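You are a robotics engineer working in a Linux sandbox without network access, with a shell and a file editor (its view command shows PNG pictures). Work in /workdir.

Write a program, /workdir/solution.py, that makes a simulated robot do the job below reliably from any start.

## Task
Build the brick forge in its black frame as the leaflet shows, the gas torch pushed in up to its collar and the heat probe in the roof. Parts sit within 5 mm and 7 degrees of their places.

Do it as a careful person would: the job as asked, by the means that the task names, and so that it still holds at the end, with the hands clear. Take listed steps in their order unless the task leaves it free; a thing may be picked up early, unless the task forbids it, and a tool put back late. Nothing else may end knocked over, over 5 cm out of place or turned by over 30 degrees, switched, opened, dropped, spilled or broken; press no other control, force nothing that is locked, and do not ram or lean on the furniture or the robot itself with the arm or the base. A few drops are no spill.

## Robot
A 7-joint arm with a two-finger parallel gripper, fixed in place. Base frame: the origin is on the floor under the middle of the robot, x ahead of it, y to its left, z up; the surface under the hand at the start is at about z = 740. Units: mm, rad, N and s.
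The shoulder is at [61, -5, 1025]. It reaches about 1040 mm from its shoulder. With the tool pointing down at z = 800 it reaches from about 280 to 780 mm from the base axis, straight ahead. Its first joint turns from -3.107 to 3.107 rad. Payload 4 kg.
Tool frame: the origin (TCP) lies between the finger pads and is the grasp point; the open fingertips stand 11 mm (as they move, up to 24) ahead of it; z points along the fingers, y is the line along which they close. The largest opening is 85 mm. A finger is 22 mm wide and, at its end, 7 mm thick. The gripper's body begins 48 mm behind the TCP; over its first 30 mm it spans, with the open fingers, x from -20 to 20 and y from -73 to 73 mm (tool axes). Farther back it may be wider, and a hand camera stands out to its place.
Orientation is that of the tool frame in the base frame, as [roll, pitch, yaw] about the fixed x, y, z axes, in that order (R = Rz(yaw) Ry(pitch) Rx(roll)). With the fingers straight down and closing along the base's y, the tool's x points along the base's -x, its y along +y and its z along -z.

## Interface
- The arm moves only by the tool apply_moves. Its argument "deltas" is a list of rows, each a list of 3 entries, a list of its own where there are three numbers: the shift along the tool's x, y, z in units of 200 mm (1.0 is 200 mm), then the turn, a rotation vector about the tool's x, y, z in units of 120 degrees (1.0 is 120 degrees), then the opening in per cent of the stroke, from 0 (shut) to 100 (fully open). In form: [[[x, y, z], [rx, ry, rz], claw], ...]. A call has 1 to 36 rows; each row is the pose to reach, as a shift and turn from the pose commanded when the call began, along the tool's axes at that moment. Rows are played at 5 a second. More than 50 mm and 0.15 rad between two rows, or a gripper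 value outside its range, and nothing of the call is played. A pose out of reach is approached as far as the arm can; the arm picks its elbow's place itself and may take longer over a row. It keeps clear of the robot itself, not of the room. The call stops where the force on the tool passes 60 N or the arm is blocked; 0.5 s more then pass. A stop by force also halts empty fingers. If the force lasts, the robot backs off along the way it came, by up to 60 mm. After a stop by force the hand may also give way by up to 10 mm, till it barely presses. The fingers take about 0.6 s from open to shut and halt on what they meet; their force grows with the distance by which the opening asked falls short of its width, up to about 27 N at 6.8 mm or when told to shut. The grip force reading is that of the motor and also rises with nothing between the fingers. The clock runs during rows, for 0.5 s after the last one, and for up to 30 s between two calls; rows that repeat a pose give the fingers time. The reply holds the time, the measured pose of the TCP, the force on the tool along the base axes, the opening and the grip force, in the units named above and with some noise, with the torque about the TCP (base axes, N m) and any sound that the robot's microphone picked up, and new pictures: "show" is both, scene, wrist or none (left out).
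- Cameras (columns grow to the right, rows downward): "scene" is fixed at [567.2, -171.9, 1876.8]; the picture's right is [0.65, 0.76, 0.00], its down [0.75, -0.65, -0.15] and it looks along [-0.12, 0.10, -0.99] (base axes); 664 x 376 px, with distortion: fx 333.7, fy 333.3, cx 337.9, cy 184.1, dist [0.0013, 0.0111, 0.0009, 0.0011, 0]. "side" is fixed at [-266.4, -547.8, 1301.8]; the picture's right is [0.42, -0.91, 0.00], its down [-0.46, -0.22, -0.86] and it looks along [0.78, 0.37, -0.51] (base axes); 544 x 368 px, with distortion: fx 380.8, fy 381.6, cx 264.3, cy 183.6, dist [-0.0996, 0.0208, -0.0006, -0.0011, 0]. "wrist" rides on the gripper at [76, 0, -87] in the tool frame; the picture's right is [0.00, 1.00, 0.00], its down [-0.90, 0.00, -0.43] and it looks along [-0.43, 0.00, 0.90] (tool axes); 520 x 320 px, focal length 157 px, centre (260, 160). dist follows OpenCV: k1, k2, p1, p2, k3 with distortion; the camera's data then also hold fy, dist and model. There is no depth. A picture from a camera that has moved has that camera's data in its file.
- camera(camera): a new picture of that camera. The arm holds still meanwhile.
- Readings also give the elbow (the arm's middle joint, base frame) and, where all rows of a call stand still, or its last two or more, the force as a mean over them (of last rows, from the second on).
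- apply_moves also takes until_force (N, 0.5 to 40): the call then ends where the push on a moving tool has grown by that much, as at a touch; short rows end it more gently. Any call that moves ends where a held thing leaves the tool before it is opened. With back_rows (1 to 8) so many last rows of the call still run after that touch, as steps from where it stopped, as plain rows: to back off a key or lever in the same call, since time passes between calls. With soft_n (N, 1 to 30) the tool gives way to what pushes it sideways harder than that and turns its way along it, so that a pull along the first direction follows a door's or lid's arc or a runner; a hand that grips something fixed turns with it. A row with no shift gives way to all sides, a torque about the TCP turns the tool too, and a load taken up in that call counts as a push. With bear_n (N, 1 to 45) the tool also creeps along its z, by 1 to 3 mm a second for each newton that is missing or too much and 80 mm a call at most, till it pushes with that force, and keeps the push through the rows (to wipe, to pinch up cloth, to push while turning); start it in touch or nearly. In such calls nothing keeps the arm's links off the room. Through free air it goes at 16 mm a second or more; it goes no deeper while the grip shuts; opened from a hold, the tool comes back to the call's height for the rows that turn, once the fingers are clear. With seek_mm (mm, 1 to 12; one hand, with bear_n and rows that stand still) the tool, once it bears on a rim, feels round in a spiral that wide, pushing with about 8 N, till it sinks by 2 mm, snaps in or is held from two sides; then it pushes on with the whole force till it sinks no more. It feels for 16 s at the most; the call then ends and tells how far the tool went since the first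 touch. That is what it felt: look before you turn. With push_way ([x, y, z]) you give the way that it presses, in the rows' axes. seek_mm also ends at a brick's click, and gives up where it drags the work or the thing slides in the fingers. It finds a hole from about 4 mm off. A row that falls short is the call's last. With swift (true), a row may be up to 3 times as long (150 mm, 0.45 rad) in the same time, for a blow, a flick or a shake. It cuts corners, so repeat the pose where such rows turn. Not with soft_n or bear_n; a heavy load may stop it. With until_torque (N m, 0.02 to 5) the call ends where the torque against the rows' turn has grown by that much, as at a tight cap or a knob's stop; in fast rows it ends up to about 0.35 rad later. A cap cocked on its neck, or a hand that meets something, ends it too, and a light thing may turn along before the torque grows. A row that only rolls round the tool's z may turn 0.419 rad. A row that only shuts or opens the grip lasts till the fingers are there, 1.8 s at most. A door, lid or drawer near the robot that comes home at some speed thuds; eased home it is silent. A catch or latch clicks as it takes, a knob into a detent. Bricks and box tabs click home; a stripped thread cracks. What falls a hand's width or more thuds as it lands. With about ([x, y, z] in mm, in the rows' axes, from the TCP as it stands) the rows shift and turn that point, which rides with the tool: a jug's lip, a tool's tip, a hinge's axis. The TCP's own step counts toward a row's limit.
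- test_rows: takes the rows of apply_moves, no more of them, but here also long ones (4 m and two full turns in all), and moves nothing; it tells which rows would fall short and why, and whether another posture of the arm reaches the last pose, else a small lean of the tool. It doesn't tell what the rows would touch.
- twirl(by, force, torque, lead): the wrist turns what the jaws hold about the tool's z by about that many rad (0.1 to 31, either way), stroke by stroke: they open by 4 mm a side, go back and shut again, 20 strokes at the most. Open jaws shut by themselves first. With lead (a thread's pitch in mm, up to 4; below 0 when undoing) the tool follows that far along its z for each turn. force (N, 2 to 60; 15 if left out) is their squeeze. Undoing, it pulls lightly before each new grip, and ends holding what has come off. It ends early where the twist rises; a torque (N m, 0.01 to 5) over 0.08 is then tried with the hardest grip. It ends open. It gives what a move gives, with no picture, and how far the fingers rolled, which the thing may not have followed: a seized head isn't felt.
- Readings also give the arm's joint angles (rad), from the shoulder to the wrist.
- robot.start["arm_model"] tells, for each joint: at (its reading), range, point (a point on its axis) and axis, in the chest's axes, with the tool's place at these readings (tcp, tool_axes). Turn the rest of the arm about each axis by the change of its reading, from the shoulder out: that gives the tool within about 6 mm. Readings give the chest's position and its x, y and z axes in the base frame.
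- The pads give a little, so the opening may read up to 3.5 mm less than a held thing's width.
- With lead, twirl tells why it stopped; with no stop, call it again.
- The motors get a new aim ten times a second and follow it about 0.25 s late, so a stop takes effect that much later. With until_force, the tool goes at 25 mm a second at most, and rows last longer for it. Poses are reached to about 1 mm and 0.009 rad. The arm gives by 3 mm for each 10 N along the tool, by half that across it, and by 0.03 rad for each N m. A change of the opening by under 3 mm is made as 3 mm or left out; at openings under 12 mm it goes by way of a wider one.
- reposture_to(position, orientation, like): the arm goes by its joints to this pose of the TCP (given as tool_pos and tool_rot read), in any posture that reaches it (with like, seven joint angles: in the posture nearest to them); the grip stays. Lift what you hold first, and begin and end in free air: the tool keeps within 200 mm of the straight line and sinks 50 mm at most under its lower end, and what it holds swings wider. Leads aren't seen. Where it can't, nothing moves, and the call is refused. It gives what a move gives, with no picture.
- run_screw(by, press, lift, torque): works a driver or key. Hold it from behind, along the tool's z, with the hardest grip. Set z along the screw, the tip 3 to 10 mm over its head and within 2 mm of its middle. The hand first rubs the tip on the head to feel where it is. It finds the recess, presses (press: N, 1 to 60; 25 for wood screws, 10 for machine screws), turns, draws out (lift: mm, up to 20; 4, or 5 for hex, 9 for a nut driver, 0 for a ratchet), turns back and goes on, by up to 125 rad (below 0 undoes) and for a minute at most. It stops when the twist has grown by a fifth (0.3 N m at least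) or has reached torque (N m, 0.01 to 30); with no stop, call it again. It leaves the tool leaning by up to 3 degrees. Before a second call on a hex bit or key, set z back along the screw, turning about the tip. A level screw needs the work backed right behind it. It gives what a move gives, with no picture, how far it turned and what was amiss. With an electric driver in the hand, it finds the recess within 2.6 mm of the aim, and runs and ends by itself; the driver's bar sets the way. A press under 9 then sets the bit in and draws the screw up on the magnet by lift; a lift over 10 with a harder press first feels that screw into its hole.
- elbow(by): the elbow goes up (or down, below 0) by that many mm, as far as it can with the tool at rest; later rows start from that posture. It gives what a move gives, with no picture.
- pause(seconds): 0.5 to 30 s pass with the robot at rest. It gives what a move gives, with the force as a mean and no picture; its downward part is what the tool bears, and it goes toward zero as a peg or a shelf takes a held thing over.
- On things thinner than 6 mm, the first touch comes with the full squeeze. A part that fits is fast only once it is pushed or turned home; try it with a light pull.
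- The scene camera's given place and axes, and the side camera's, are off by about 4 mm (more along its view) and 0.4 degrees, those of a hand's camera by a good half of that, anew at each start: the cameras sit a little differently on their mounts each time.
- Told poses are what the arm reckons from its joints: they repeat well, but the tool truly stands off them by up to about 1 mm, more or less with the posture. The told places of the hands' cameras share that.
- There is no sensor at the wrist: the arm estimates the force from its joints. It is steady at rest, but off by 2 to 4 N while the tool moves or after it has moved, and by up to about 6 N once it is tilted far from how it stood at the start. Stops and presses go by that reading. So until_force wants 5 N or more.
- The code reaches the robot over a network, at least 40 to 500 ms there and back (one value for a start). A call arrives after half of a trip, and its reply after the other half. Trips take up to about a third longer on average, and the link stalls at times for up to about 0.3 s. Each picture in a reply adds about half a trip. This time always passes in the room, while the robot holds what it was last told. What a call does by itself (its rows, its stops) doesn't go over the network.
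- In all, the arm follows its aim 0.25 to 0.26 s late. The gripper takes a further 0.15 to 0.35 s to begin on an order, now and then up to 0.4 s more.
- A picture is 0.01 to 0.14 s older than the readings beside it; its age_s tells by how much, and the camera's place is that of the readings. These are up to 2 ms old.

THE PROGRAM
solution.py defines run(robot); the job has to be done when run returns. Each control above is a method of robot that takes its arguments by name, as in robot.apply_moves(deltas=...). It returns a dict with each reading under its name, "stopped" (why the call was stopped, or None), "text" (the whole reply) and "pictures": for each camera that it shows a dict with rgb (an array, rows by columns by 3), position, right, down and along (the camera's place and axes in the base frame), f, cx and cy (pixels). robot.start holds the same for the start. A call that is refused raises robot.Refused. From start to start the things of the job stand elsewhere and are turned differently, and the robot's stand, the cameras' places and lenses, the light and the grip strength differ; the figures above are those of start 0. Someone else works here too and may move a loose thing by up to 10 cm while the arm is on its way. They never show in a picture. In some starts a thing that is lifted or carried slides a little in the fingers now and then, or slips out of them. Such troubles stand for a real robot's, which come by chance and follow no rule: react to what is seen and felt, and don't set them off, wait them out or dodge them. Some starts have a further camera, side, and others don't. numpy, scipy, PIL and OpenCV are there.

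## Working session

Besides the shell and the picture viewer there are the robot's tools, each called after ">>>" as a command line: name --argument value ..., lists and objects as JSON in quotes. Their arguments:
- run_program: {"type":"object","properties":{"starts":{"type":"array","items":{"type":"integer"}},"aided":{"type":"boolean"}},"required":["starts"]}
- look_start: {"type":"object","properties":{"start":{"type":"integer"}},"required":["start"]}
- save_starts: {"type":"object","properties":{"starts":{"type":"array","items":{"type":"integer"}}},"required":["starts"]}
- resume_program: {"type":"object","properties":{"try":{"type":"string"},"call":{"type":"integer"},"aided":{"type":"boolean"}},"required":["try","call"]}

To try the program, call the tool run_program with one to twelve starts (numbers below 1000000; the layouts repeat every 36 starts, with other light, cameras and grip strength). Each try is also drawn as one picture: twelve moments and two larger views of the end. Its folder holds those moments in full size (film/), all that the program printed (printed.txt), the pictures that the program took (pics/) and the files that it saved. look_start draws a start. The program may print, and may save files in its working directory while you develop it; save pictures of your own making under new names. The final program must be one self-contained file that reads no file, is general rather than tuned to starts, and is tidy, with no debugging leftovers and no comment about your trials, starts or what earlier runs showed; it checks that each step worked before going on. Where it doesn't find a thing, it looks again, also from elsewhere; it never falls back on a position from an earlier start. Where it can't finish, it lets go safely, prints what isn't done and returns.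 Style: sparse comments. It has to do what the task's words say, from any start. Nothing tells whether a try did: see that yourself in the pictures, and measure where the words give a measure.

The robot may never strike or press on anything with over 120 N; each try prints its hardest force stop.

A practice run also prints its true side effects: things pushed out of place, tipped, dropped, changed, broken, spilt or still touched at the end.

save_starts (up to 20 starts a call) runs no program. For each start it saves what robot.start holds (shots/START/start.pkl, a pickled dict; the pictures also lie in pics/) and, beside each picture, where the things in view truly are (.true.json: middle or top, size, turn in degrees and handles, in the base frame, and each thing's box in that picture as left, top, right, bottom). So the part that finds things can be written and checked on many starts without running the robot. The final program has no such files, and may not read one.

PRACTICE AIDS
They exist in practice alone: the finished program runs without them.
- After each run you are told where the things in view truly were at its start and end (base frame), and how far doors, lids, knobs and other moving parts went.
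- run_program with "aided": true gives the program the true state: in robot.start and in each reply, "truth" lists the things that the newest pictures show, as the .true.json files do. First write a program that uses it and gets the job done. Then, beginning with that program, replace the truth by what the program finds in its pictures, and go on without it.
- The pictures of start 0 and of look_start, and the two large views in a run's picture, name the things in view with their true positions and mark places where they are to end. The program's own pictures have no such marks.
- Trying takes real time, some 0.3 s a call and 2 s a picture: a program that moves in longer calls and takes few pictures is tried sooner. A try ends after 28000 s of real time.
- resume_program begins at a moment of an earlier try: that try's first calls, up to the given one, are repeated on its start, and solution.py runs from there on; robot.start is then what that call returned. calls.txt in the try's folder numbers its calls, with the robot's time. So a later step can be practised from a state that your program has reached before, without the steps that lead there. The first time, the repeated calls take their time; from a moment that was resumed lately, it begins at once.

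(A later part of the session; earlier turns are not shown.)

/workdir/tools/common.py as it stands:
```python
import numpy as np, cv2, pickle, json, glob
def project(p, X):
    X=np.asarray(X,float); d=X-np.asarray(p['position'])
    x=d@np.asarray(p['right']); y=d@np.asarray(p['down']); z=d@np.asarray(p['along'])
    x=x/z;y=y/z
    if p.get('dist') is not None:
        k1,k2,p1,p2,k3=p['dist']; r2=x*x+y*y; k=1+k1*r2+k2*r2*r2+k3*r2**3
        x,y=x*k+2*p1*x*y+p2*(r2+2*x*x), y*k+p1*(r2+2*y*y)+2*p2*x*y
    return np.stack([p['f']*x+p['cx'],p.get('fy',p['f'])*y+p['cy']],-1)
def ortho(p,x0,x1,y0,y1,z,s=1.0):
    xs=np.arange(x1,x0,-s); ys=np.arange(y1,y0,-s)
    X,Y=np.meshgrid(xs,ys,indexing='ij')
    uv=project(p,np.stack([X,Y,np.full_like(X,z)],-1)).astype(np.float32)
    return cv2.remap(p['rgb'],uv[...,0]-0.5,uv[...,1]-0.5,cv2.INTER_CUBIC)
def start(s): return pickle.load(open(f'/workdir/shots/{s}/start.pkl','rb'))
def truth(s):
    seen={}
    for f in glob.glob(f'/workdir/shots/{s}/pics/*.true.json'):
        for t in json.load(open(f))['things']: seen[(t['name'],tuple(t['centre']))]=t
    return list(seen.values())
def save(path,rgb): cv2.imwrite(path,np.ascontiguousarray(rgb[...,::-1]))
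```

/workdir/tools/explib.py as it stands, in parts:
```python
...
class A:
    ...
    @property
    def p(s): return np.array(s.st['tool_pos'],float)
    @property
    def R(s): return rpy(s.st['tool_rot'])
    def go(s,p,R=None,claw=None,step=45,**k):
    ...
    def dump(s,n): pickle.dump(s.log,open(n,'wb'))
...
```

View /tmp/a.png

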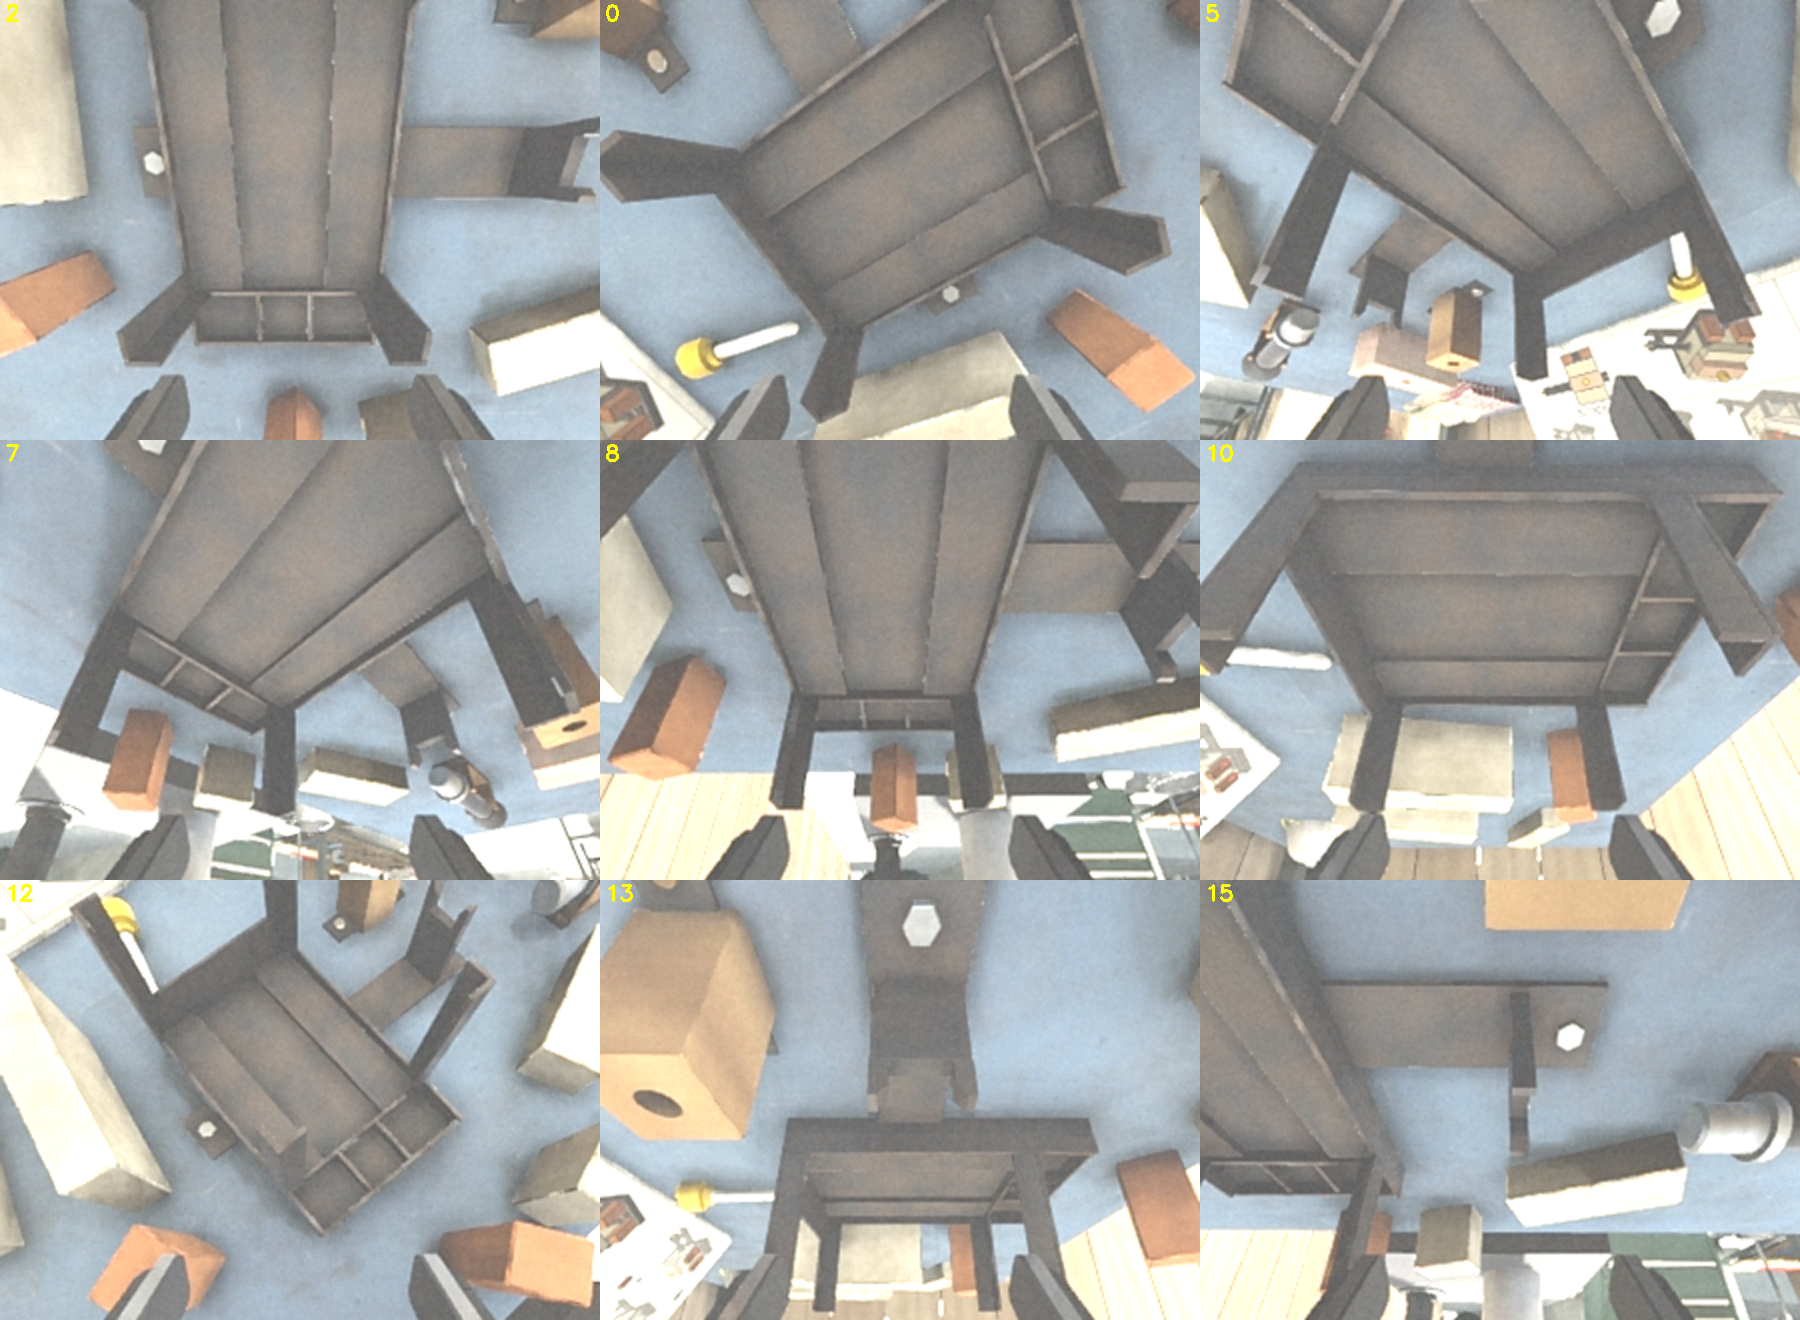

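View /tmp/b.png

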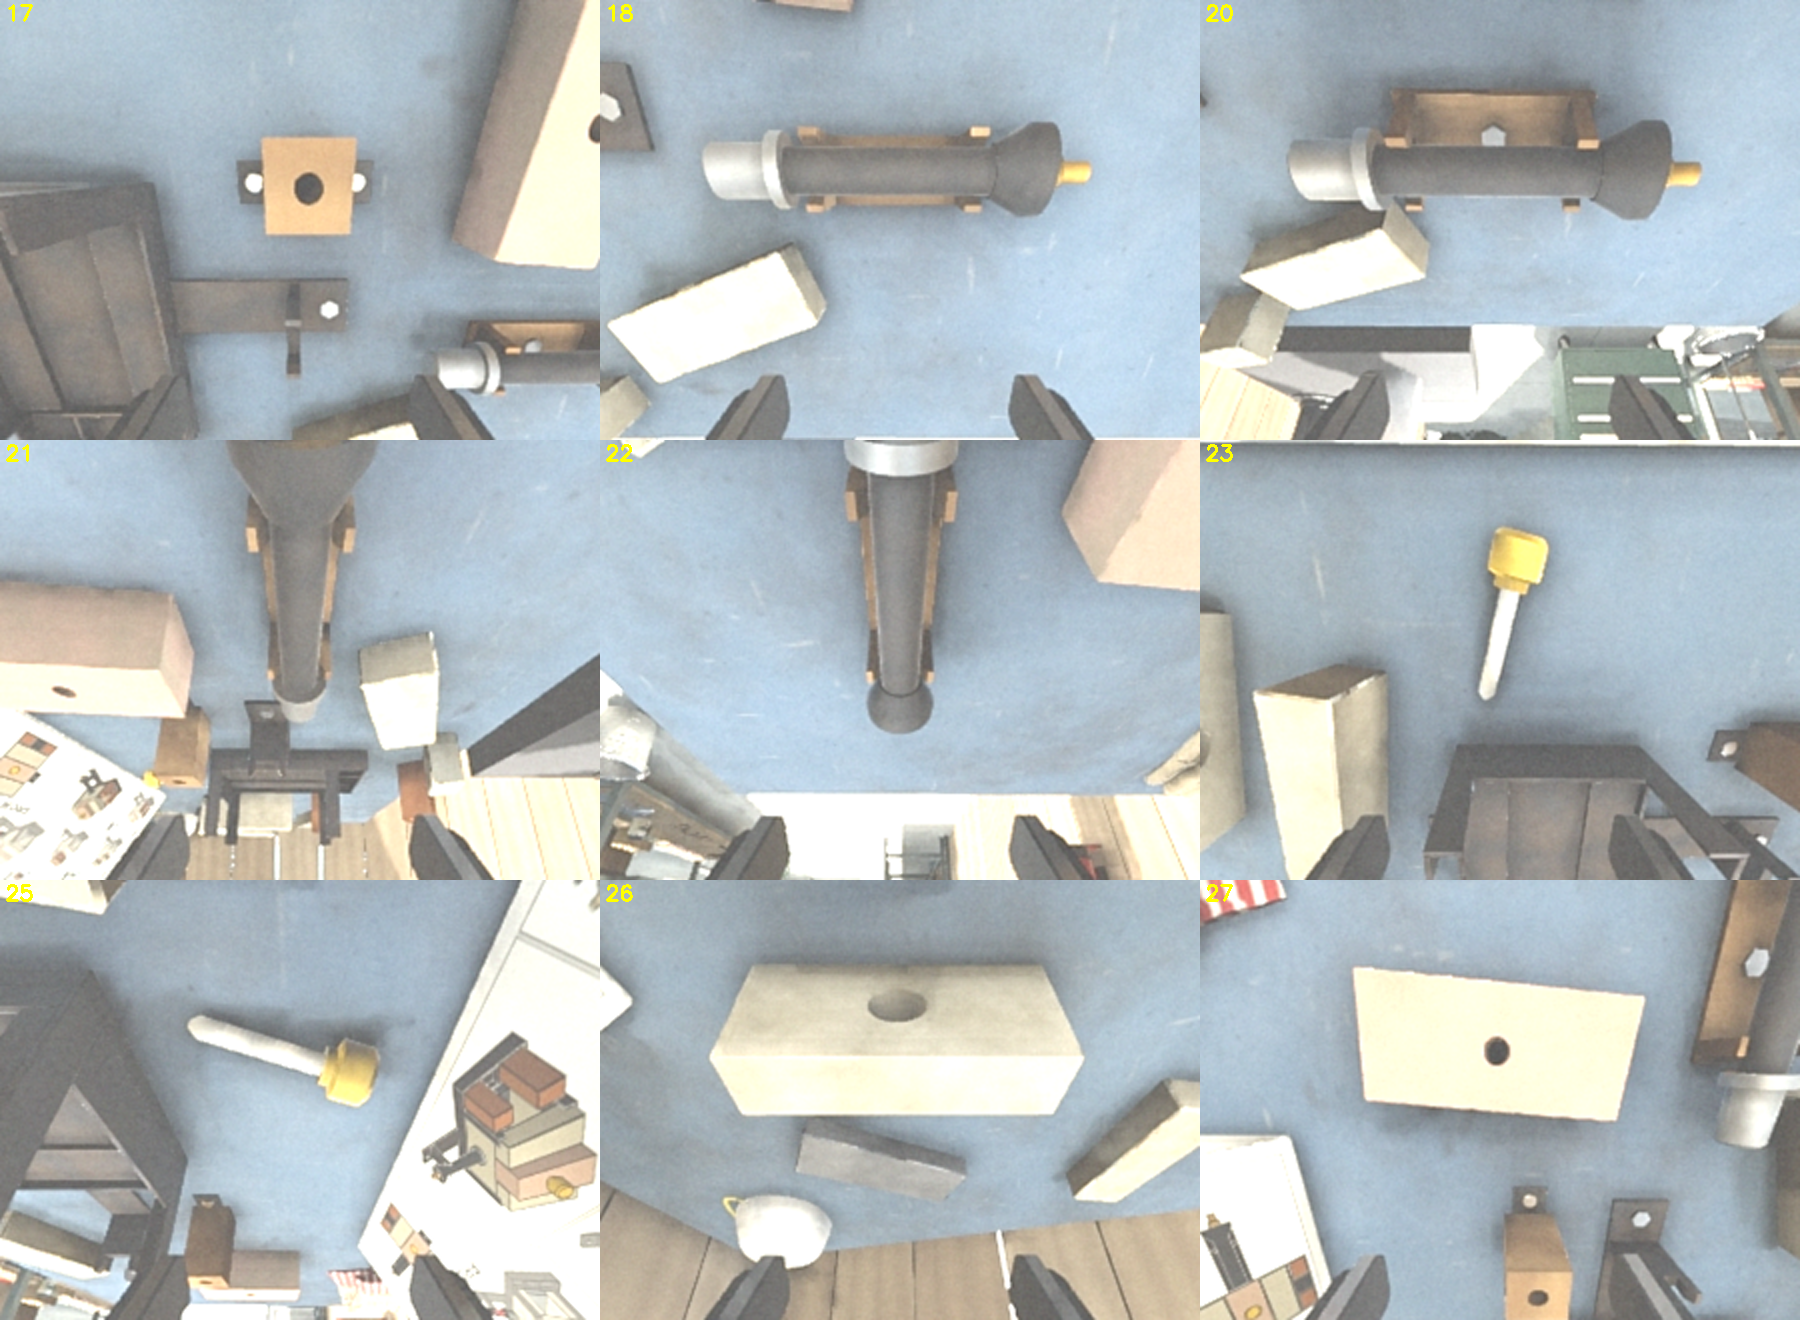

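```bash
cd /workdir/tools; cat > tri.py <<'E'
from common import *
L=pickle.load(open('../runs/005_start29/e2.pkl','rb'))
def ray(i,x,y):
    l=L[i]; u=(x%600)/2+110; v=(y%440)/2
    d=l['along']+l['right']*(u-l['cx'])/l['f']+l['down']*(v-l['cy'])/l['f']; return l['position'],d/np.linalg.norm(d)
def tri(n,*o):
    A=0;b=0
    R=[ray(*k) for k in o]
    for p,d in R: M=np.eye(3)-np.outer(d,d);A=A+M;b=b+M@p
    X=np.linalg.solve(A,b); print(n,np.round(X-[484,165,740],1),np.round([np.linalg.norm(np.cross(X-p,d)) for p,d in R],1))
def onz(n,z,*o):
    for k in o:
        p,d=ray(*k); print(n,np.round(p+d*(z+740-p[2])/d[2]-[484,165,740],1))
tri('lbolt',(2,153,162),(0,950,293),(12,207,1129),(8,737,583))
tri('rbolt',(13,922,925),(15,1571,1037),(17,329,310))
tri('FLpost',(2,122,363),(0,1168,257))
tri('porchFL',(2,196,343),(0,1124,188),(12,321,1234))
tri('porchFR',(2,374,343),(12,461,1120),(5,1225,85))
tri('div L rear',(2,260,294),(0,1037,152),(12,338,1160))
tri('div R rear',(2,310,294),(0,1012,81),(12,377,1128))
tri('holder hole',(17,308,187),(13,657,1103),(27,1537,1297))
tri('holder corner',(17,356,139),(13,707,1052))
tri('BL post top',(23,1425,852),(0,815,421))
tri('backplate top L',(12,160,1003),(23,1478,780))
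tri('ledge L back',(12,197,1018),(0,823,290))
tri('ledge R front',(0,995,70),(5,1365,92),(2,325,288))
tri('rest ear',(15,1518,1152),(17,293,374),(13,965,1105))
tri('rest notch',(15,1523,1105),(13,915,1066))
onz('arm',4,(15,1608,985),(15,1590,1068),(2,132,126),(2,143,198))
tri('torch tail',(18,1091,172),(20,1701,173))
E
python3 tri.py
```

```text
lbolt [-8.  75.4  8.3] [0.6 1.9 0.9 0.7]
rbolt [  -8.9 -176.7   10.4] [0.7 0.6 1.3]
FLpost [-48.8  22.1 170.5] [0.4 0.4]
porchFL [-125.8   61.3   25. ] [1.  0.8 0.5]
porchFR [-126.9  -68.3   25. ] [0.4 2.1 1.9]
div L rear [-92.3  16.4  13.4] [2.5 2.6 0.1]
div R rear [-92.2 -21.6  13.7] [1.1 1.3 0.2]
holder hole [  72.4 -159.6   71.8] [1.1 0.7 0.8]
holder corner [  75.3 -170.9   54.4] [16.5 16.5]
BL post top [ 72.2  57.8 113.5] [0.6 0.6]
backplate top L [65.4 44.4 45.1] [1.6 1.6]
ledge L back [71.8 25.1  9.6] [0.7 0.7]
ledge R front [-82.5 -30.3  25.5] [1.7 0.5 2.2]
rest ear [ -23.1 -152.1   65.6] [0.1 0.7 0.6]
rest notch [  -7.3 -154.8   52.6] [2. 2.]
arm [  10.5 -189.5    4. ]
arm [ -30.1 -192.1    4. ]
arm [11.1 86.3  4. ]
arm [-29.4  88.5   4. ]
torch tail [ -39.8 -423.5   36.4] [0. 0.]
```

```bash
mkdir -p /workdir/src; cd /workdir/src; cat > a_geom.py <<'E'
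"""Builds the brick forge: hearth, walls, back, roof, torch, probe, doors. Units: mm, rad, N."""
import itertools

import cv2
import numpy as np
from scipy.spatial.transform import Rotation

TABLE = 740.0
EX, EY, EZ = np.eye(3)


# ---------------------------------------------------------------- geometry

def unit(v):
    v = np.asarray(v, float)
    return v / np.maximum(np.linalg.norm(v, axis=-1, keepdims=True), 1e-9)


def rot(v):
    return cv2.Rodrigues(np.asarray(v, float))[0]


def rotvec(R):
    return Rotation.from_matrix(R).as_rotvec()


def pose(t=(0, 0, 0), R=None):
    T = np.eye(4)
    T[:3, 3] = t
    if R is not None:
        T[:3, :3] = R
    return T


def flat(x, y, yaw, z=0.0):
    return pose((x, y, TABLE + z), rot(EZ * yaw))


def inv(T):
    return pose(-T[:3, :3].T @ T[:3, 3], T[:3, :3].T)


def apply(T, P):
    return np.asarray(P, float) @ T[:3, :3].T + T[:3, 3]


def shifted(T, d):
    return pose(T[:3, 3] + d, T[:3, :3])


def turned(T, w, about=None):
    about = T[:3, 3] if about is None else about
    R = rot(w)
    return pose(about + R @ (T[:3, 3] - about), R @ T[:3, :3])


def facing(t, z, x):
    """The pose at t whose z axis is z and whose x axis is as near to x as can be."""
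    z = unit(z)
    x = unit(x - z * np.dot(x, z))
    return pose(t, np.column_stack([x, np.cross(z, x), z]))


def heading(angle):
    return np.array([np.cos(angle), np.sin(angle), 0.0])


def azimuth(v):
    return np.arctan2(v[1], v[0])


def apart(A, B):
    return np.linalg.norm(A[:3, 3] - B[:3, 3]), np.linalg.norm(rotvec(A[:3, :3].T @ B[:3, :3]))


class Boxes:
    """A set of oriented boxes: centres, half sizes and axes."""

    def __init__(self, c, h, R=None):
        self.c = np.asarray(c, float).reshape(-1, 3)
        self.h = np.asarray(h, float).reshape(-1, 3)
        self.R = np.tile(np.eye(3), (len(self.c), 1, 1)) if R is None else np.asarray(R, float).reshape(-1, 3, 3)

    @staticmethod
    def spans(rows):
        s = np.asarray(rows, float).reshape(-1, 3, 2)
        return Boxes(s.mean(2), np.abs(s[..., 1] - s[..., 0]) / 2)

    @staticmethod
    def join(sets):
        sets = list(sets) + [Boxes([], [])]
        return Boxes(*(np.concatenate([getattr(s, k) for s in sets]) for k in "chR"))

    def at(self, T):
        return Boxes(apply(T, self.c), self.h, T[:3, :3] @ self.R)

    def grown(self, d):
        return Boxes(self.c, np.maximum(self.h + d, 0.01), self.R)

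    def pick(self, keep):
        return Boxes(self.c[keep], self.h[keep], self.R[keep])

    def corners(self):
        signs = np.array(list(itertools.product((-1, 1), repeat=3)))
        return self.c[:, None] + (signs * self.h[:, None]) @ self.R.transpose(0, 2, 1)

    def distance(self, P):
        local = (np.asarray(P, float).reshape(-1, 3) - self.c[:, None]) @ self.R
        return np.linalg.norm(np.maximum(np.abs(local) - self.h[:, None], 0), axis=2).min(0, initial=1e9)

    def hide(self, eye, P):
        """Which of the points P are hidden from the eye."""
        o = (eye - self.c[:, None]) @ self.R
        d = (P - eye) @ self.R
        d = np.where(np.abs(d) < 1e-9, 1e-9, d)
        a, b = (-self.h[:, None] - o) / d, (self.h[:, None] - o) / d
        enter, leave = np.minimum(a, b).max(2), np.maximum(a, b).min(2)
        return ((enter < leave) & (enter < 1) & (leave > 0)).any(0)

    def gap(self, other, enough=25.0):
        """A lower bound of the distance to the other set, by separating axes; below 0 they overlap."""
        d = other.c[None] - self.c[:, None]
        reach = np.einsum("nij,nj->ni", np.abs(self.R), self.h)[:, None] \
            + np.einsum("nij,nj->ni", np.abs(other.R), other.h)[None]
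        i, j = np.nonzero((np.abs(d) - reach).max(2) < enough)
        if not len(i):
            return enough
        A, B = self.R[i].transpose(0, 2, 1), other.R[j].transpose(0, 2, 1)
        cross = np.cross(A[:, :, None], B[:, None]).reshape(-1, 9, 3)
        size = np.linalg.norm(cross, axis=2, keepdims=True)
        axes = np.concatenate([A, B, np.where(size > 1e-3, cross / np.maximum(size, 1e-3), A[:, :1])], 1)
        span = np.abs(axes @ self.R[i]) @ self.h[i][..., None] + np.abs(axes @ other.R[j]) @ other.h[j][..., None]
        return min(enough, (np.abs(axes @ d[i, j][..., None]) - span).max(1).min())


def box_edges(boxes, step=4.0):
    """Points along the convex edges of a union of boxes, with their direction and the normals of both faces."""
    rows = []
    for c, h, R in zip(boxes.c, boxes.h, boxes.R):
        for k in range(3):
            i, j = (k + 1) % 3, (k + 2) % 3
            n = int(2 * (h[k] - 1.5) / step)
            for si, sj, s in itertools.product((-1, 1), (-1, 1), (np.arange(n + 1) - n / 2) * step):
                if h[k] >= 3:
                    p = c + R[:, k] * s + si * h[i] * R[:, i] + sj * h[j] * R[:, j]
                    rows.append([p, R[:, k], si * R[:, i], sj * R[:, j]])
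    P, D, N1, N2 = np.array(rows).transpose(1, 0, 2)
    convex = (boxes.distance(P + 0.6 * N1 - 0.3 * N2) > 0) & (boxes.distance(P + 0.6 * N2 - 0.3 * N1) > 0)
    return P[convex], D[convex], N1[convex], N2[convex]
E
cd ../tools; python3 -c "
from common import *
L=pickle.load(open('../runs/005_start29/e2.pkl','rb'))
def grid(im,x1,y1,s,step=10):
    im=np.clip(im*1.6,0,255).astype(np.uint8).copy(); H,W=im.shape[:2]
    for k in range(0,int(W*s),step): cv2.line(im,(int(k/s),0),(int(k/s),8),(255,255,0)); cv2.putText(im,str(k),(int(k/s),20),0,0.35,(255,255,0))
    for k in range(0,int(H*s),step): cv2.line(im,(0,int(k/s)),(8,int(k/s)),(255,255,0)); cv2.putText(im,str(k),(10,int(k/s)+4),0,0.35,(255,255,0))
    return im
a=grid(ortho(L[18],415,475,-265,-65,776,0.125),0,0,0.125)
p=L[24]
d=np.array([np.cos(np.radians(76)),np.sin(np.radians(76)),0])
ax=np.array([np.sin(np.radians(76)),-np.cos(np.radians(76)),0])*np.sin(np.radians(82))+[0,0,np.cos(np.radians(82))]
U,V=np.meshgrid(np.arange(-50,50,.125),np.arange(-25,25,.125))
I=[]
for p in (L[23],L[24]):
    uv=project(p,np.array([632,194,750])+U[...,None]*ax+V[...,None]*d).astype(np.float32)
    I.append(grid(cv2.remap(p['rgb'],uv[...,0]-.5,uv[...,1]-.5,cv2.INTER_CUBIC),0,0,.125))
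save('/tmp/a.png',np.vstack([a,np.hstack(I)]))
"
```

```text
(no output)
```

View /tmp/a.png

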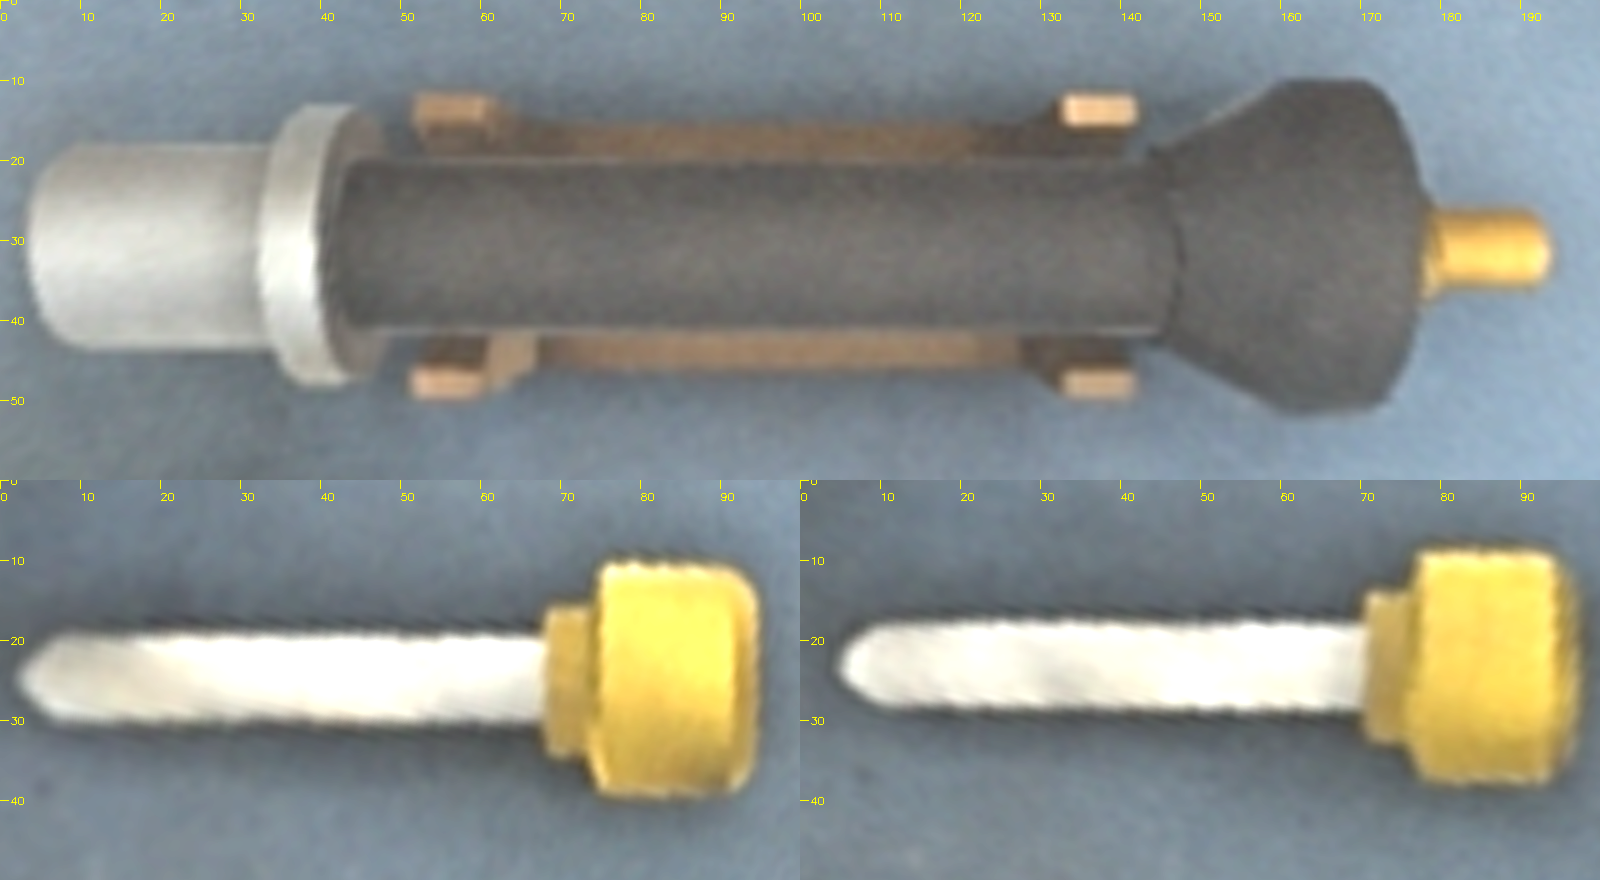

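```bash
cd /workdir/src; cat > b_models.py <<'E'


# ---------------------------------------------------------------- shapes

class Shape:
    """A rigid shape made of boxes, or one turned about its x axis and given as (x, radius) pairs."""

    def __init__(self, name, boxes=None, profile=None, colour=None, outline_only=False):
        self.name, self.colour, self.outline_only = name, colour, outline_only
        self.profile = None if profile is None else np.array(profile, float)
        if profile is None:
            self.boxes = boxes
            self.edges = box_edges(boxes)
            return
        spans = []
        for (a, ra), (b, rb) in zip(profile, profile[1:]):
            cuts = np.linspace(0, 1, 2 + int(abs(rb - ra) // 4))
            for f, g in zip(cuts, cuts[1:]) if b > a else ():
                r = max(ra + f * (rb - ra), ra + g * (rb - ra))
                spans.append((a + f * (b - a), a + g * (b - a), -r, r, -r, r))
        square = Boxes.spans(spans)
        slim = Boxes(square.c, square.h * [1, 0.97, 0.5])
        self.boxes = Boxes.join(slim.at(pose(R=rot(EX * k * np.pi / 4))) for k in range(4))

    def inside(self, P):
        x, r = self.profile.T
        return np.hypot(P[..., 1], P[..., 2]) < np.interp(P[..., 0], x + 1e-6 * np.arange(len(x)), r, 0, 0) - 0.25

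    def hides(self, eye, P):
        if self.profile is None:
            return self.boxes.grown(-0.15).hide(eye, P)
        steps = np.r_[0.7:10:0.7, 10:90:2.0]
        return self.inside(P[:, None] + unit(eye - P)[:, None] * steps[:, None]).any(1)

    def contour(self, eye):
        """The edge points that an eye, given in the shape's axes, sees; their directions and outward normals."""
        if self.profile is None:
            P, D, N1, N2 = self.edges
            ray = unit(eye - P)
            a, b = (ray * N1).sum(1), (ray * N2).sum(1)
            keep = (np.maximum(a, b) > 0.05) & (np.minimum(np.abs(a), np.abs(b)) > 0.03)
            if self.outline_only:
                keep &= a * b < 0
            P, D, N = P[keep], D[keep], (N1 + N2)[keep]
        else:
            P, D, N = self.round_contour(eye)
        keep = ~self.hides(eye, P)
        P, D, N = P[keep], D[keep], N[keep]
        across = unit(np.cross(D, eye - P))
        N = across * np.sign((across * N).sum(1, keepdims=True))
        if self.outline_only:
            beyond = P + 2.0 * N
            keep = ~self.boxes.hide(eye, eye + 3 * (beyond - eye))
            P, D, N = P[keep], D[keep], N[keep]
        return P, D, N

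    def round_contour(self, eye):
        rows = []
        off, bearing = max(np.hypot(eye[1], eye[2]), 1e-6), np.arctan2(eye[2], eye[1])
        for (a, ra), (b, rb) in zip(self.profile, self.profile[1:]):
            if b - a >= 4:
                slope, n = (rb - ra) / (b - a), int((b - a) // 3)
                for x in a + (np.arange(n) + 0.5) * (b - a) / n:
                    r = ra + slope * (x - a)
                    c = (r + slope * (eye[0] - x)) / off
                    for phi in (bearing + np.arccos(c), bearing - np.arccos(c)) if abs(c) < 1 else ():
                        out = np.array([0, np.cos(phi), np.sin(phi)])
                        rows.append([EX * x + r * out, unit(EX + slope * out), out - slope * EX])
        for before, (x, r), after in zip(self.profile, self.profile[1:], self.profile[2:]):
            u, v = unit((x, r) - before), unit(after - (x, r))
            if u[0] * v[1] - u[1] * v[0] < -0.3:
                for phi in np.linspace(0, 2 * np.pi, max(8, int(2 * r)), endpoint=False):
                    out = np.array([0, np.cos(phi), np.sin(phi)])
                    p, n1, n2 = EX * x + r * out, u[0] * out - u[1] * EX, v[0] * out - v[1] * EX
                    if np.dot(eye - p, n1) * np.dot(eye - p, n2) < 0:
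                        rows.append([p, np.cross(EX, out), n1 + n2])
        return np.array(rows).reshape(-1, 3, 3).transpose(1, 0, 2)


def brick(name, size, colour):
    return Shape(name, Boxes([0, 0, 0], np.array(size) / 2), colour=colour)


def mirrored(rows):
    return [r for x0, x1, y0, y1, z0, z1 in rows for r in ((x0, x1, y0, y1, z0, z1), (x0, x1, -y1, -y0, z0, z1))]


def fingertip(opening):
    """How far the fingertips stand ahead of the TCP."""
    return np.sqrt(57.3 ** 2 - (opening / 2 - 5.5) ** 2) - 32.9


def hand(opening):
    """The gripper, its camera and the wrist in the tool frame."""
    h, tip = opening / 2, fingertip(opening)
    solid = mirrored([(-11, 11, h, h + 7.5, tip - 20, tip), (-11, 11, h, h + 11, tip - 38, tip - 20),
                      (-14, 14, h + 1, h + 20, tip - 46, tip - 34), (-14, 14, h + 1, h + 32, tip - 58, tip - 42),
                      (-14, 14, h * 0.6 + 16, h * 0.6 + 48, -92, tip - 55)])
    solid += [(-20, 20, -h - 14, h + 14, -80, tip - 42 - 0.2 * h), (-38, 38, -44, 44, -150, -70),
              (36, 98, -23, 23, -125, -76), (-47, 47, -47, 47, -330, -145), (30, 85, -48, 48, -205, -145)]
    return Boxes.spans(solid)


class Thing:
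    def __init__(self, shape, T):
        self.shape, self.T, self.name = shape, T, shape.name

    @property
    def boxes(self):
        return self.shape.boxes.at(self.T)

    @property
    def at(self):
        return self.T[:3, 3]
E
cd ../tools; cat > model.py <<'E'
import sys; sys.path.insert(0,'/workdir/tools')
from common import *
exec(open('/workdir/src/a_geom.py').read()); exec(open('/workdir/src/b_models.py').read())
from scipy.optimize import least_squares
L=pickle.load(open('../runs/005_start29/e2.pkl','rb'))
par=dict(x=476,y=162,yaw=0,c0=0,c1=0,c2=0,c3=0,c4=0,c5=0,
 W=65.5,w=62,B=81,b=78,f=-78,F=-81,P=-118,p=-115,rim=25,floor=4,ledge=10,lw=29,post=113,pl=16,pw=16,bp=45,dv=17,dv2=20,dh=14,sill=14,sf=-81,
 al=90,ar=-188,aw=20,ah=4,r0=-146,r1=-154,rw=19,rn=13,rz=50,rt=68,hx=80,hy=-157,hw=20,hh=72,hfl=40,hfw=12,hft=3)
def frame(g):
    rows=mirrored([(g['P'],g['B'],g['w'],g['W'],0,g['rim']),(g['f'],g['b'],g['lw'],g['w']+1,0,g['ledge']),
      (g['B']-g['pl'],g['B'],g['w'],g['W'],0,g['post']),(g['b'],g['B'],g['W']-g['pw'],g['W'],0,g['post']),
      (g['F'],g['F']+g['pl'],g['w'],g['W'],0,g['post']),(g['F'],g['f'],g['W']-g['pw'],g['W'],0,g['post']),
      (g['p']-1,g['sf']+1,g['dv'],g['dv2'],0,g['dh'])])
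    rows+=[(g['P'],g['B'],-g['W'],g['W'],0,g['floor']),(g['b'],g['B'],-g['W'],g['W'],0,g['bp']),(g['P'],g['p'],-g['W'],g['W'],0,g['rim']),
      (g['sf'],g['f'],-g['W'],g['W'],0,g['sill']),(-g['aw'],g['aw'],g['ar'],g['al'],0,g['ah']),
      (-g['rw'],g['rw'],g['r1'],g['r0'],0,g['rz']),(-g['rw'],-g['rn'],g['r1'],g['r0'],0,g['rt']),(g['rn'],g['rw'],g['r1'],g['r0'],0,g['rt'])]
    rows+=[(g['hx']-g['hw'],g['hx']+g['hw'],g['hy']-g['hw'],g['hy']+g['hw'],0,g['hh']),(g['hx']-g['hfw'],g['hx']+g['hfw'],g['hy']-g['hfl'],g['hy']+g['hfl'],0,g['hft'])]
    return Boxes.spans(rows)
def cam(l,g):
    R=np.column_stack([l['right'],l['down'],l['along']]); c=np.array([g[f'c{i}'] for i in range(6)])
    R2=R@rot(c[3:]*0.005); return dict(l,position=l['position']+R@c[:3],right=R2[:,0],down=R2[:,1],along=R2[:,2])
SZ={'hearth slab':(55,152,22),'plain wall brick':(32,152,76),'drilled wall brick':(32,152,76),'back brick':(54,32,59.5),'roof brick':(121,48,32),'door brick':(40,32,82),'drilled roof brick':(121,52,52)}
bricks=[Thing(brick(t['name'],SZ[t['name']],0),flat(*t['centre'][:2],np.radians(t['yaw']),SZ[t['name']][2]/2)) for t in truth(29) if t['name'] in SZ]
def FT(g): return flat(g['x'],g['y'],g['yaw']*0.01)
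def locate(B,P):
    # box index and normalised coordinates for each edge point
    loc=(P-B.c[:,None])/B.h[:,None]; on=(np.abs(np.abs(loc)-1)<1e-6).sum(2)*(np.abs(loc).max(2)<1+1e-6)
    i=on.argmax(0); return i,loc[i,np.arange(len(P))]
def measure(g,reach):
    B=frame(g); sh=Shape('f',B); T=FT(g); obs=[]
    for k,l0 in enumerate(L):
        l=cam(l0,g); eye=l['position']
        tool=pose(l['tool_pos'],Rotation.from_euler('xyz',l['tool_rot']).as_matrix())
        hb=hand(85); occ=Boxes.join([hb.pick(np.arange(12)).grown(2).at(tool)]+[b.boxes for b in bricks]+[Boxes([445,-165,776],[20,90,20])])
        P,D,N=sh.contour(apply(inv(T),eye)); X=apply(T,P)
        ok=~occ.hide(eye,X)&((X-eye)@l['along']>30)&(np.linalg.norm(X-eye,axis=1)<260)
        P,D,X=P[ok],D[ok],X[ok]
        if not len(P): continue
        uv=project(l,X); t=unit(project(l,apply(T,P+D))-uv); n=t[:,::-1]*[1,-1]
        ok=(uv>4).all(1)&(uv<[516,316]).all(1); P,uv,t,n=P[ok],uv[ok],t[ok],n[ok]
        if not len(P): continue
        s=np.arange(-reach-.5,reach+.51,.25); im=l['rgb'].astype(np.float32); pr=0
        for a in (-2,-1,0,1,2):
            q=(uv[:,None]+n[:,None]*s[:,None]+a*t[:,None]-.5).astype(np.float32); pr=pr+cv2.remap(im,q[...,0],q[...,1],cv2.INTER_CUBIC)/5
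        G=np.linalg.norm(pr[:,4:]-pr[:,:-4],axis=2); s=s[2:-2]
        j=(G*(1-0.4*(s/reach)**2)).argmax(1); ok=(j>0)&(j<len(s)-1); jj=np.clip(j,1,len(s)-2); r=np.arange(len(j))
        a,b,c=G[r,jj-1],G[r,jj],G[r,jj+1]; off=s[jj]+.25*np.clip((a-c)/(2*(a-2*b+c)-1e-9),-1,1); ok&=b>3
        i,loc=locate(B,P)
        obs.append((k,i[ok],loc[ok],(uv+n*off[:,None])[ok],n[ok],np.clip(b[ok]/10,0,1)))
    return obs
def solve(g,free,reach):
    obs=measure(g,reach); x0=np.array([g[k] for k in free],float)
    def res(x):
        h=dict(g,**dict(zip(free,x))); B=frame(h); T=FT(h)
        return np.concatenate([((project(cam(L[k],h),apply(T,B.c[i]+loc*B.h[i]))-uv)*n).sum(1)*w for k,i,loc,uv,n,w in obs]+[(x-x0)*0.1])
    r=least_squares(res,x0,loss='cauchy',f_scale=0.3*max(1,reach/2),max_nfev=12)
    print(reach,len(r.fun),np.median(abs(r.fun)))
    return dict(g,**dict(zip(free,r.x)))
def draw(g,idx,crop=(0,220,110,410),z=3):
    B=frame(g); sh=Shape('f',B); sh.edges=box_edges(B,1.5); T=FT(g); out=[]
    for k in idx:
        l=cam(L[k],g); im=np.clip(l['rgb'][crop[0]:crop[1],crop[2]:crop[3]]*2.3,0,255).astype(np.uint8); im=cv2.resize(im,None,fx=z,fy=z,interpolation=cv2.INTER_CUBIC)
        P,D,N=sh.contour(apply(inv(T),l['position'])); uv=(project(l,apply(T,P))-[crop[2],crop[0]])*z
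        for u,v in uv:
            if 0<=u<im.shape[1] and 0<=v<im.shape[0]: im[int(v),int(u)]=(0,255,0)
        out.append(im)
    return out
if __name__=='__main__':
    g=dict(par); base=['x','y','yaw']+[f'c{i}' for i in range(6)]
    outer=base+['W','B','P','rim','post','al','ar','aw','hx','hy','hw','hh','r0','r1','rw','rt','bp','pl','pw']
    for r in (5,4,3,2): g=solve(g,outer,r)
    allp=[k for k in g if k not in('F',)]
    for r in (2,2,1.5,1.5,1.5): g=solve(g,allp,r)
    print({k:round(float(v),1) for k,v in g.items()}); pickle.dump(g,open('/tmp/g.pkl','wb'))
    o=draw(g,(2,10,12,13)); save('/tmp/a.png',np.vstack([np.hstack(o[:2]),np.hstack(o[2:])]))
E
time python3 model.py
```

```text
5 12725 0.5514046053508486
4 13137 0.48151101668822516
3 13085 0.42041268465229403
2 12569 0.3502310041507415
2 12615 0.28574578153414554
2 13146 0.28368583574486084
1.5 12797 0.2537567967755794
1.5 12732 0.251065469849003
1.5 12843 0.25129367118302015
{'x': 476.3, 'y': 160.4, 'yaw': -0.2, 'c0': -0.5, 'c1': -1.7, 'c2': 1.2, 'c3': 0.7, 'c4': 1.0, 'c5': -0.0, 'W': 64.4, 'w': 62.0, 'B': 79.6, 'b': 79.6, 'f': -80.5, 'F': -81.0, 'P': -114.7, 'p': -114.7, 'rim': 27.2, 'floor': 0.3, 'ledge': 13.2, 'lw': 29.3, 'post': 109.5, 'pl': 16.8, 'pw': 15.3, 'bp': 49.5, 'dv': 17.0, 'dv2': 19.7, 'dh': 19.5, 'sill': 11.4, 'sf': -82.2, 'al': 89.6, 'ar': -184.9, 'aw': 19.6, 'ah': 5.0, 'r0': -144.3, 'r1': -152.1, 'rw': 17.9, 'rn': 13.5, 'rz': 46.8, 'rt': 63.3, 'hx': 79.7, 'hy': -155.2, 'hw': 17.8, 'hh': 69.8, 'hfl': 39.7, 'hfw': 11.5, 'hft': 20.0}
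real	0m15.697s
user	0m24.351s
sys	0m0.483s
```

View /tmp/a.png

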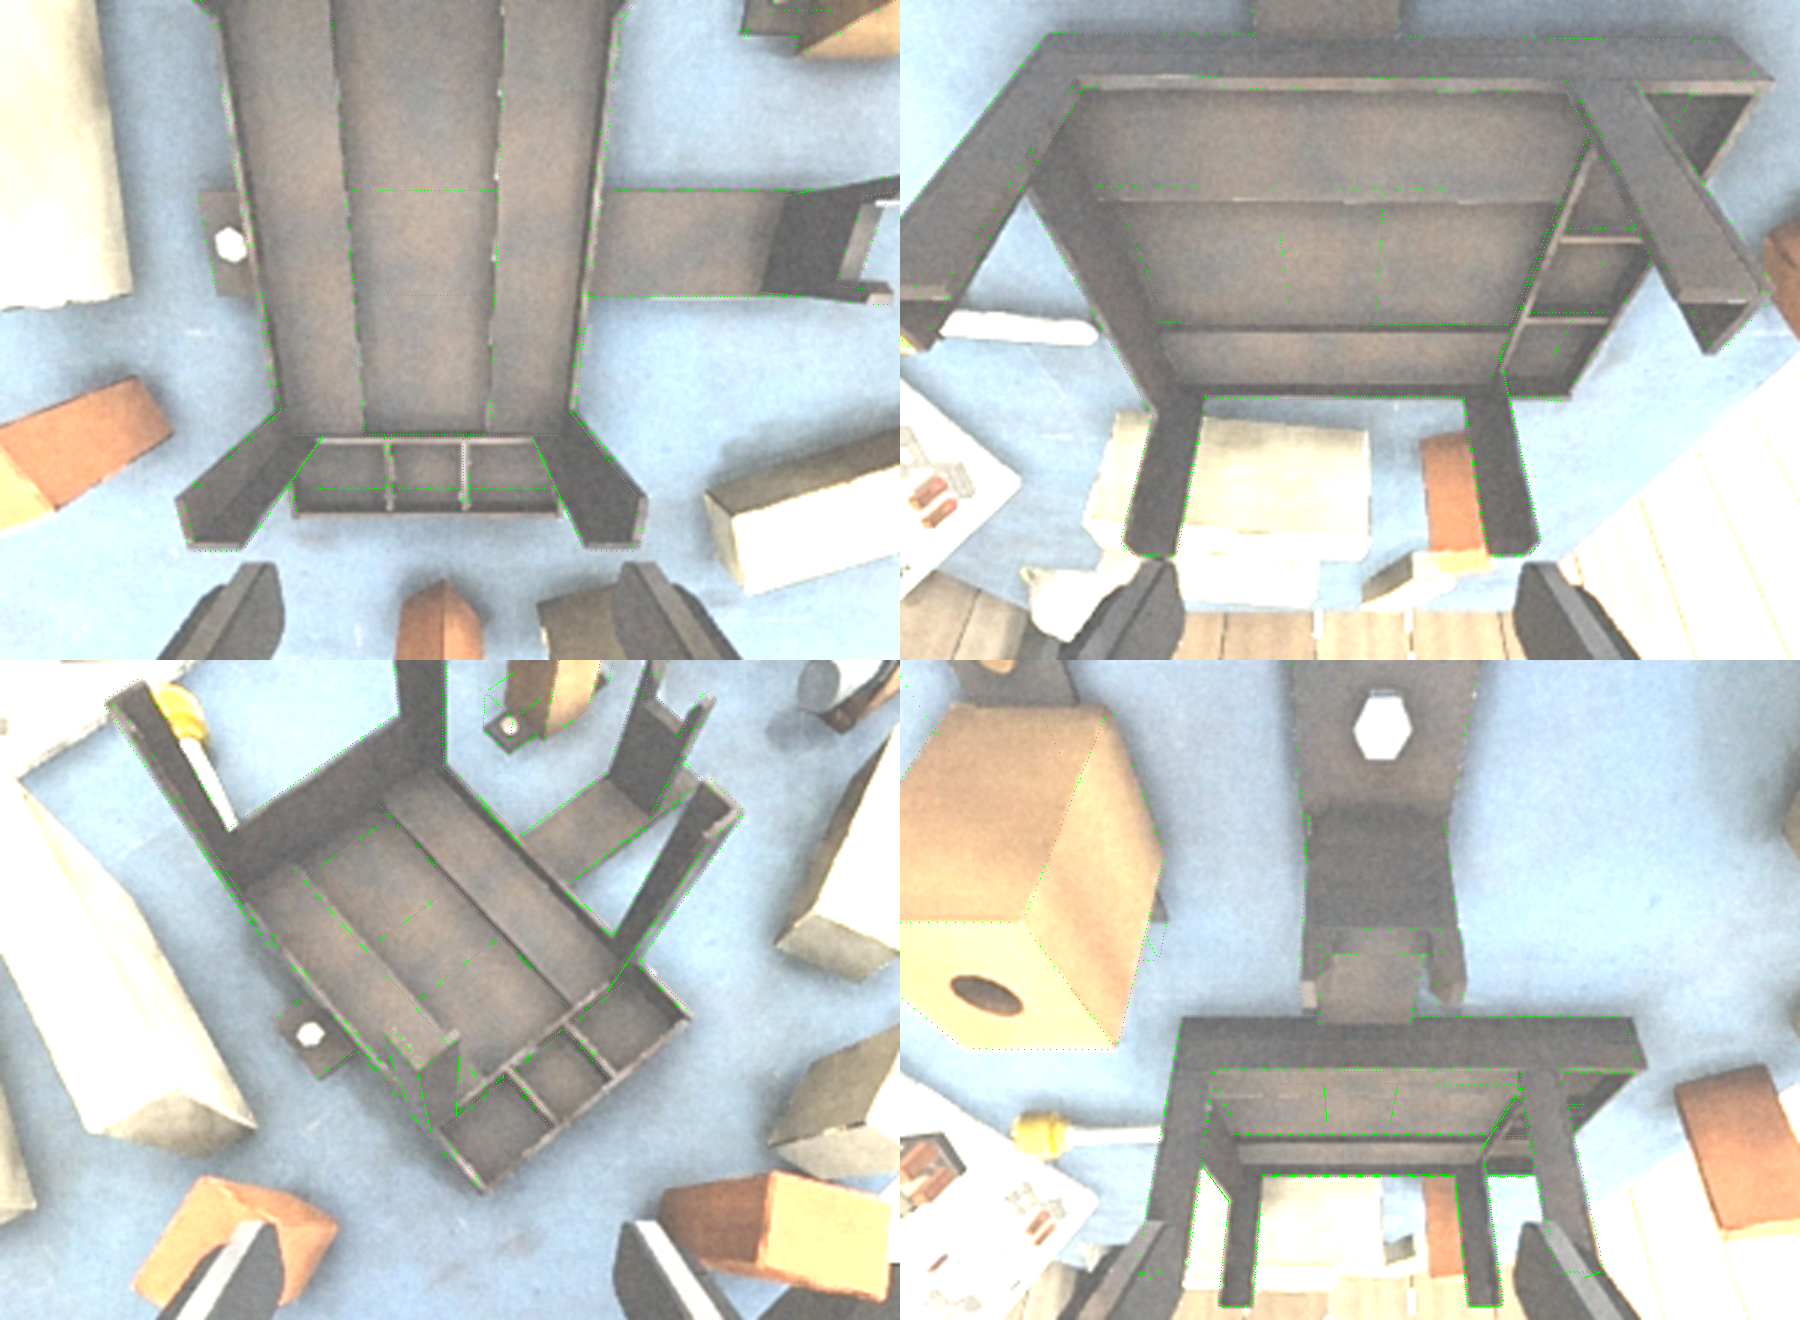

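```bash
cd /workdir/tools; cat > tomo.py <<'E'
from model import *
g=pickle.load(open('/tmp/g.pkl','rb')); T=FT(g)
def tomo(axis,rng,a0,a1,z0,z1,s=0.2,views=range(18),mark=10):
    A,Z=np.meshgrid(np.arange(a0,a1,s),np.arange(z1,z0,-s)); acc=0;cnt=0
    for k in views:
        l=cam(L[k],g); im=np.log(l['rgb'].astype(np.float32).mean(2)+5); m=0;n=0
        for t in np.linspace(*rng,14):
            P=np.stack([np.full_like(A,t),A,Z] if axis==0 else [A,np.full_like(A,t),Z],-1)
            X=apply(T,P); uv=(project(l,X)-.5).astype(np.float32)
            ok=(uv[...,0]>2)&(uv[...,0]<517)&(uv[...,1]>2)&(uv[...,1]<200)&((X-l['position'])@l['along']>20)
            m=m+ok*cv2.remap(im,uv[...,0],uv[...,1],cv2.INTER_CUBIC); n=n+ok
        ok=cv2.erode((n==14).astype(np.uint8),np.ones((7,7)))>0; m=cv2.GaussianBlur((m/14).astype(np.float32),(0,0),1)
        gy,gx=np.gradient(m); acc=acc+ok*np.minimum(np.hypot(gx,gy)/s,0.07); cnt=cnt+ok
    im=(np.clip(acc/np.maximum(cnt,3)/0.06,0,1)**1.5*255).astype(np.uint8); im=cv2.cvtColor(im,cv2.COLOR_GRAY2RGB)
    im=cv2.resize(im,None,fx=2,fy=2,interpolation=cv2.INTER_CUBIC); s/=2
    for a in range(int(np.ceil(a0/5))*5,int(a1),5):
        for z in range(0,int(z1),5):
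            x,y=int((a-a0)/s),int((z1-z)/s); im[y-1:y+1,x-1:x+1]=(255,0,0)
        if a%10==0: cv2.putText(im,str(a),(int((a-a0)/s)-10,im.shape[0]-3),0,0.45,(255,255,0))
    for z in range(0,int(z1),10): cv2.putText(im,str(z),(0,int((z1-z)/s)+4),0,0.45,(255,255,0))
    return im
a=tomo(0,(-55,-25),-75,75,-3,35); b=tomo(0,(-108,-88),-75,75,-3,35); c=np.hstack([tomo(1,(-12,12),-125,-65,-3,57),tomo(1,(-12,12),55,95,-3,57),tomo(1,(-45,-25),-120,-70,-3,57)])
save('/tmp/a.png',np.vstack([a,b,c]))
E
python3 tomo.py
```

```text
(no output)
```

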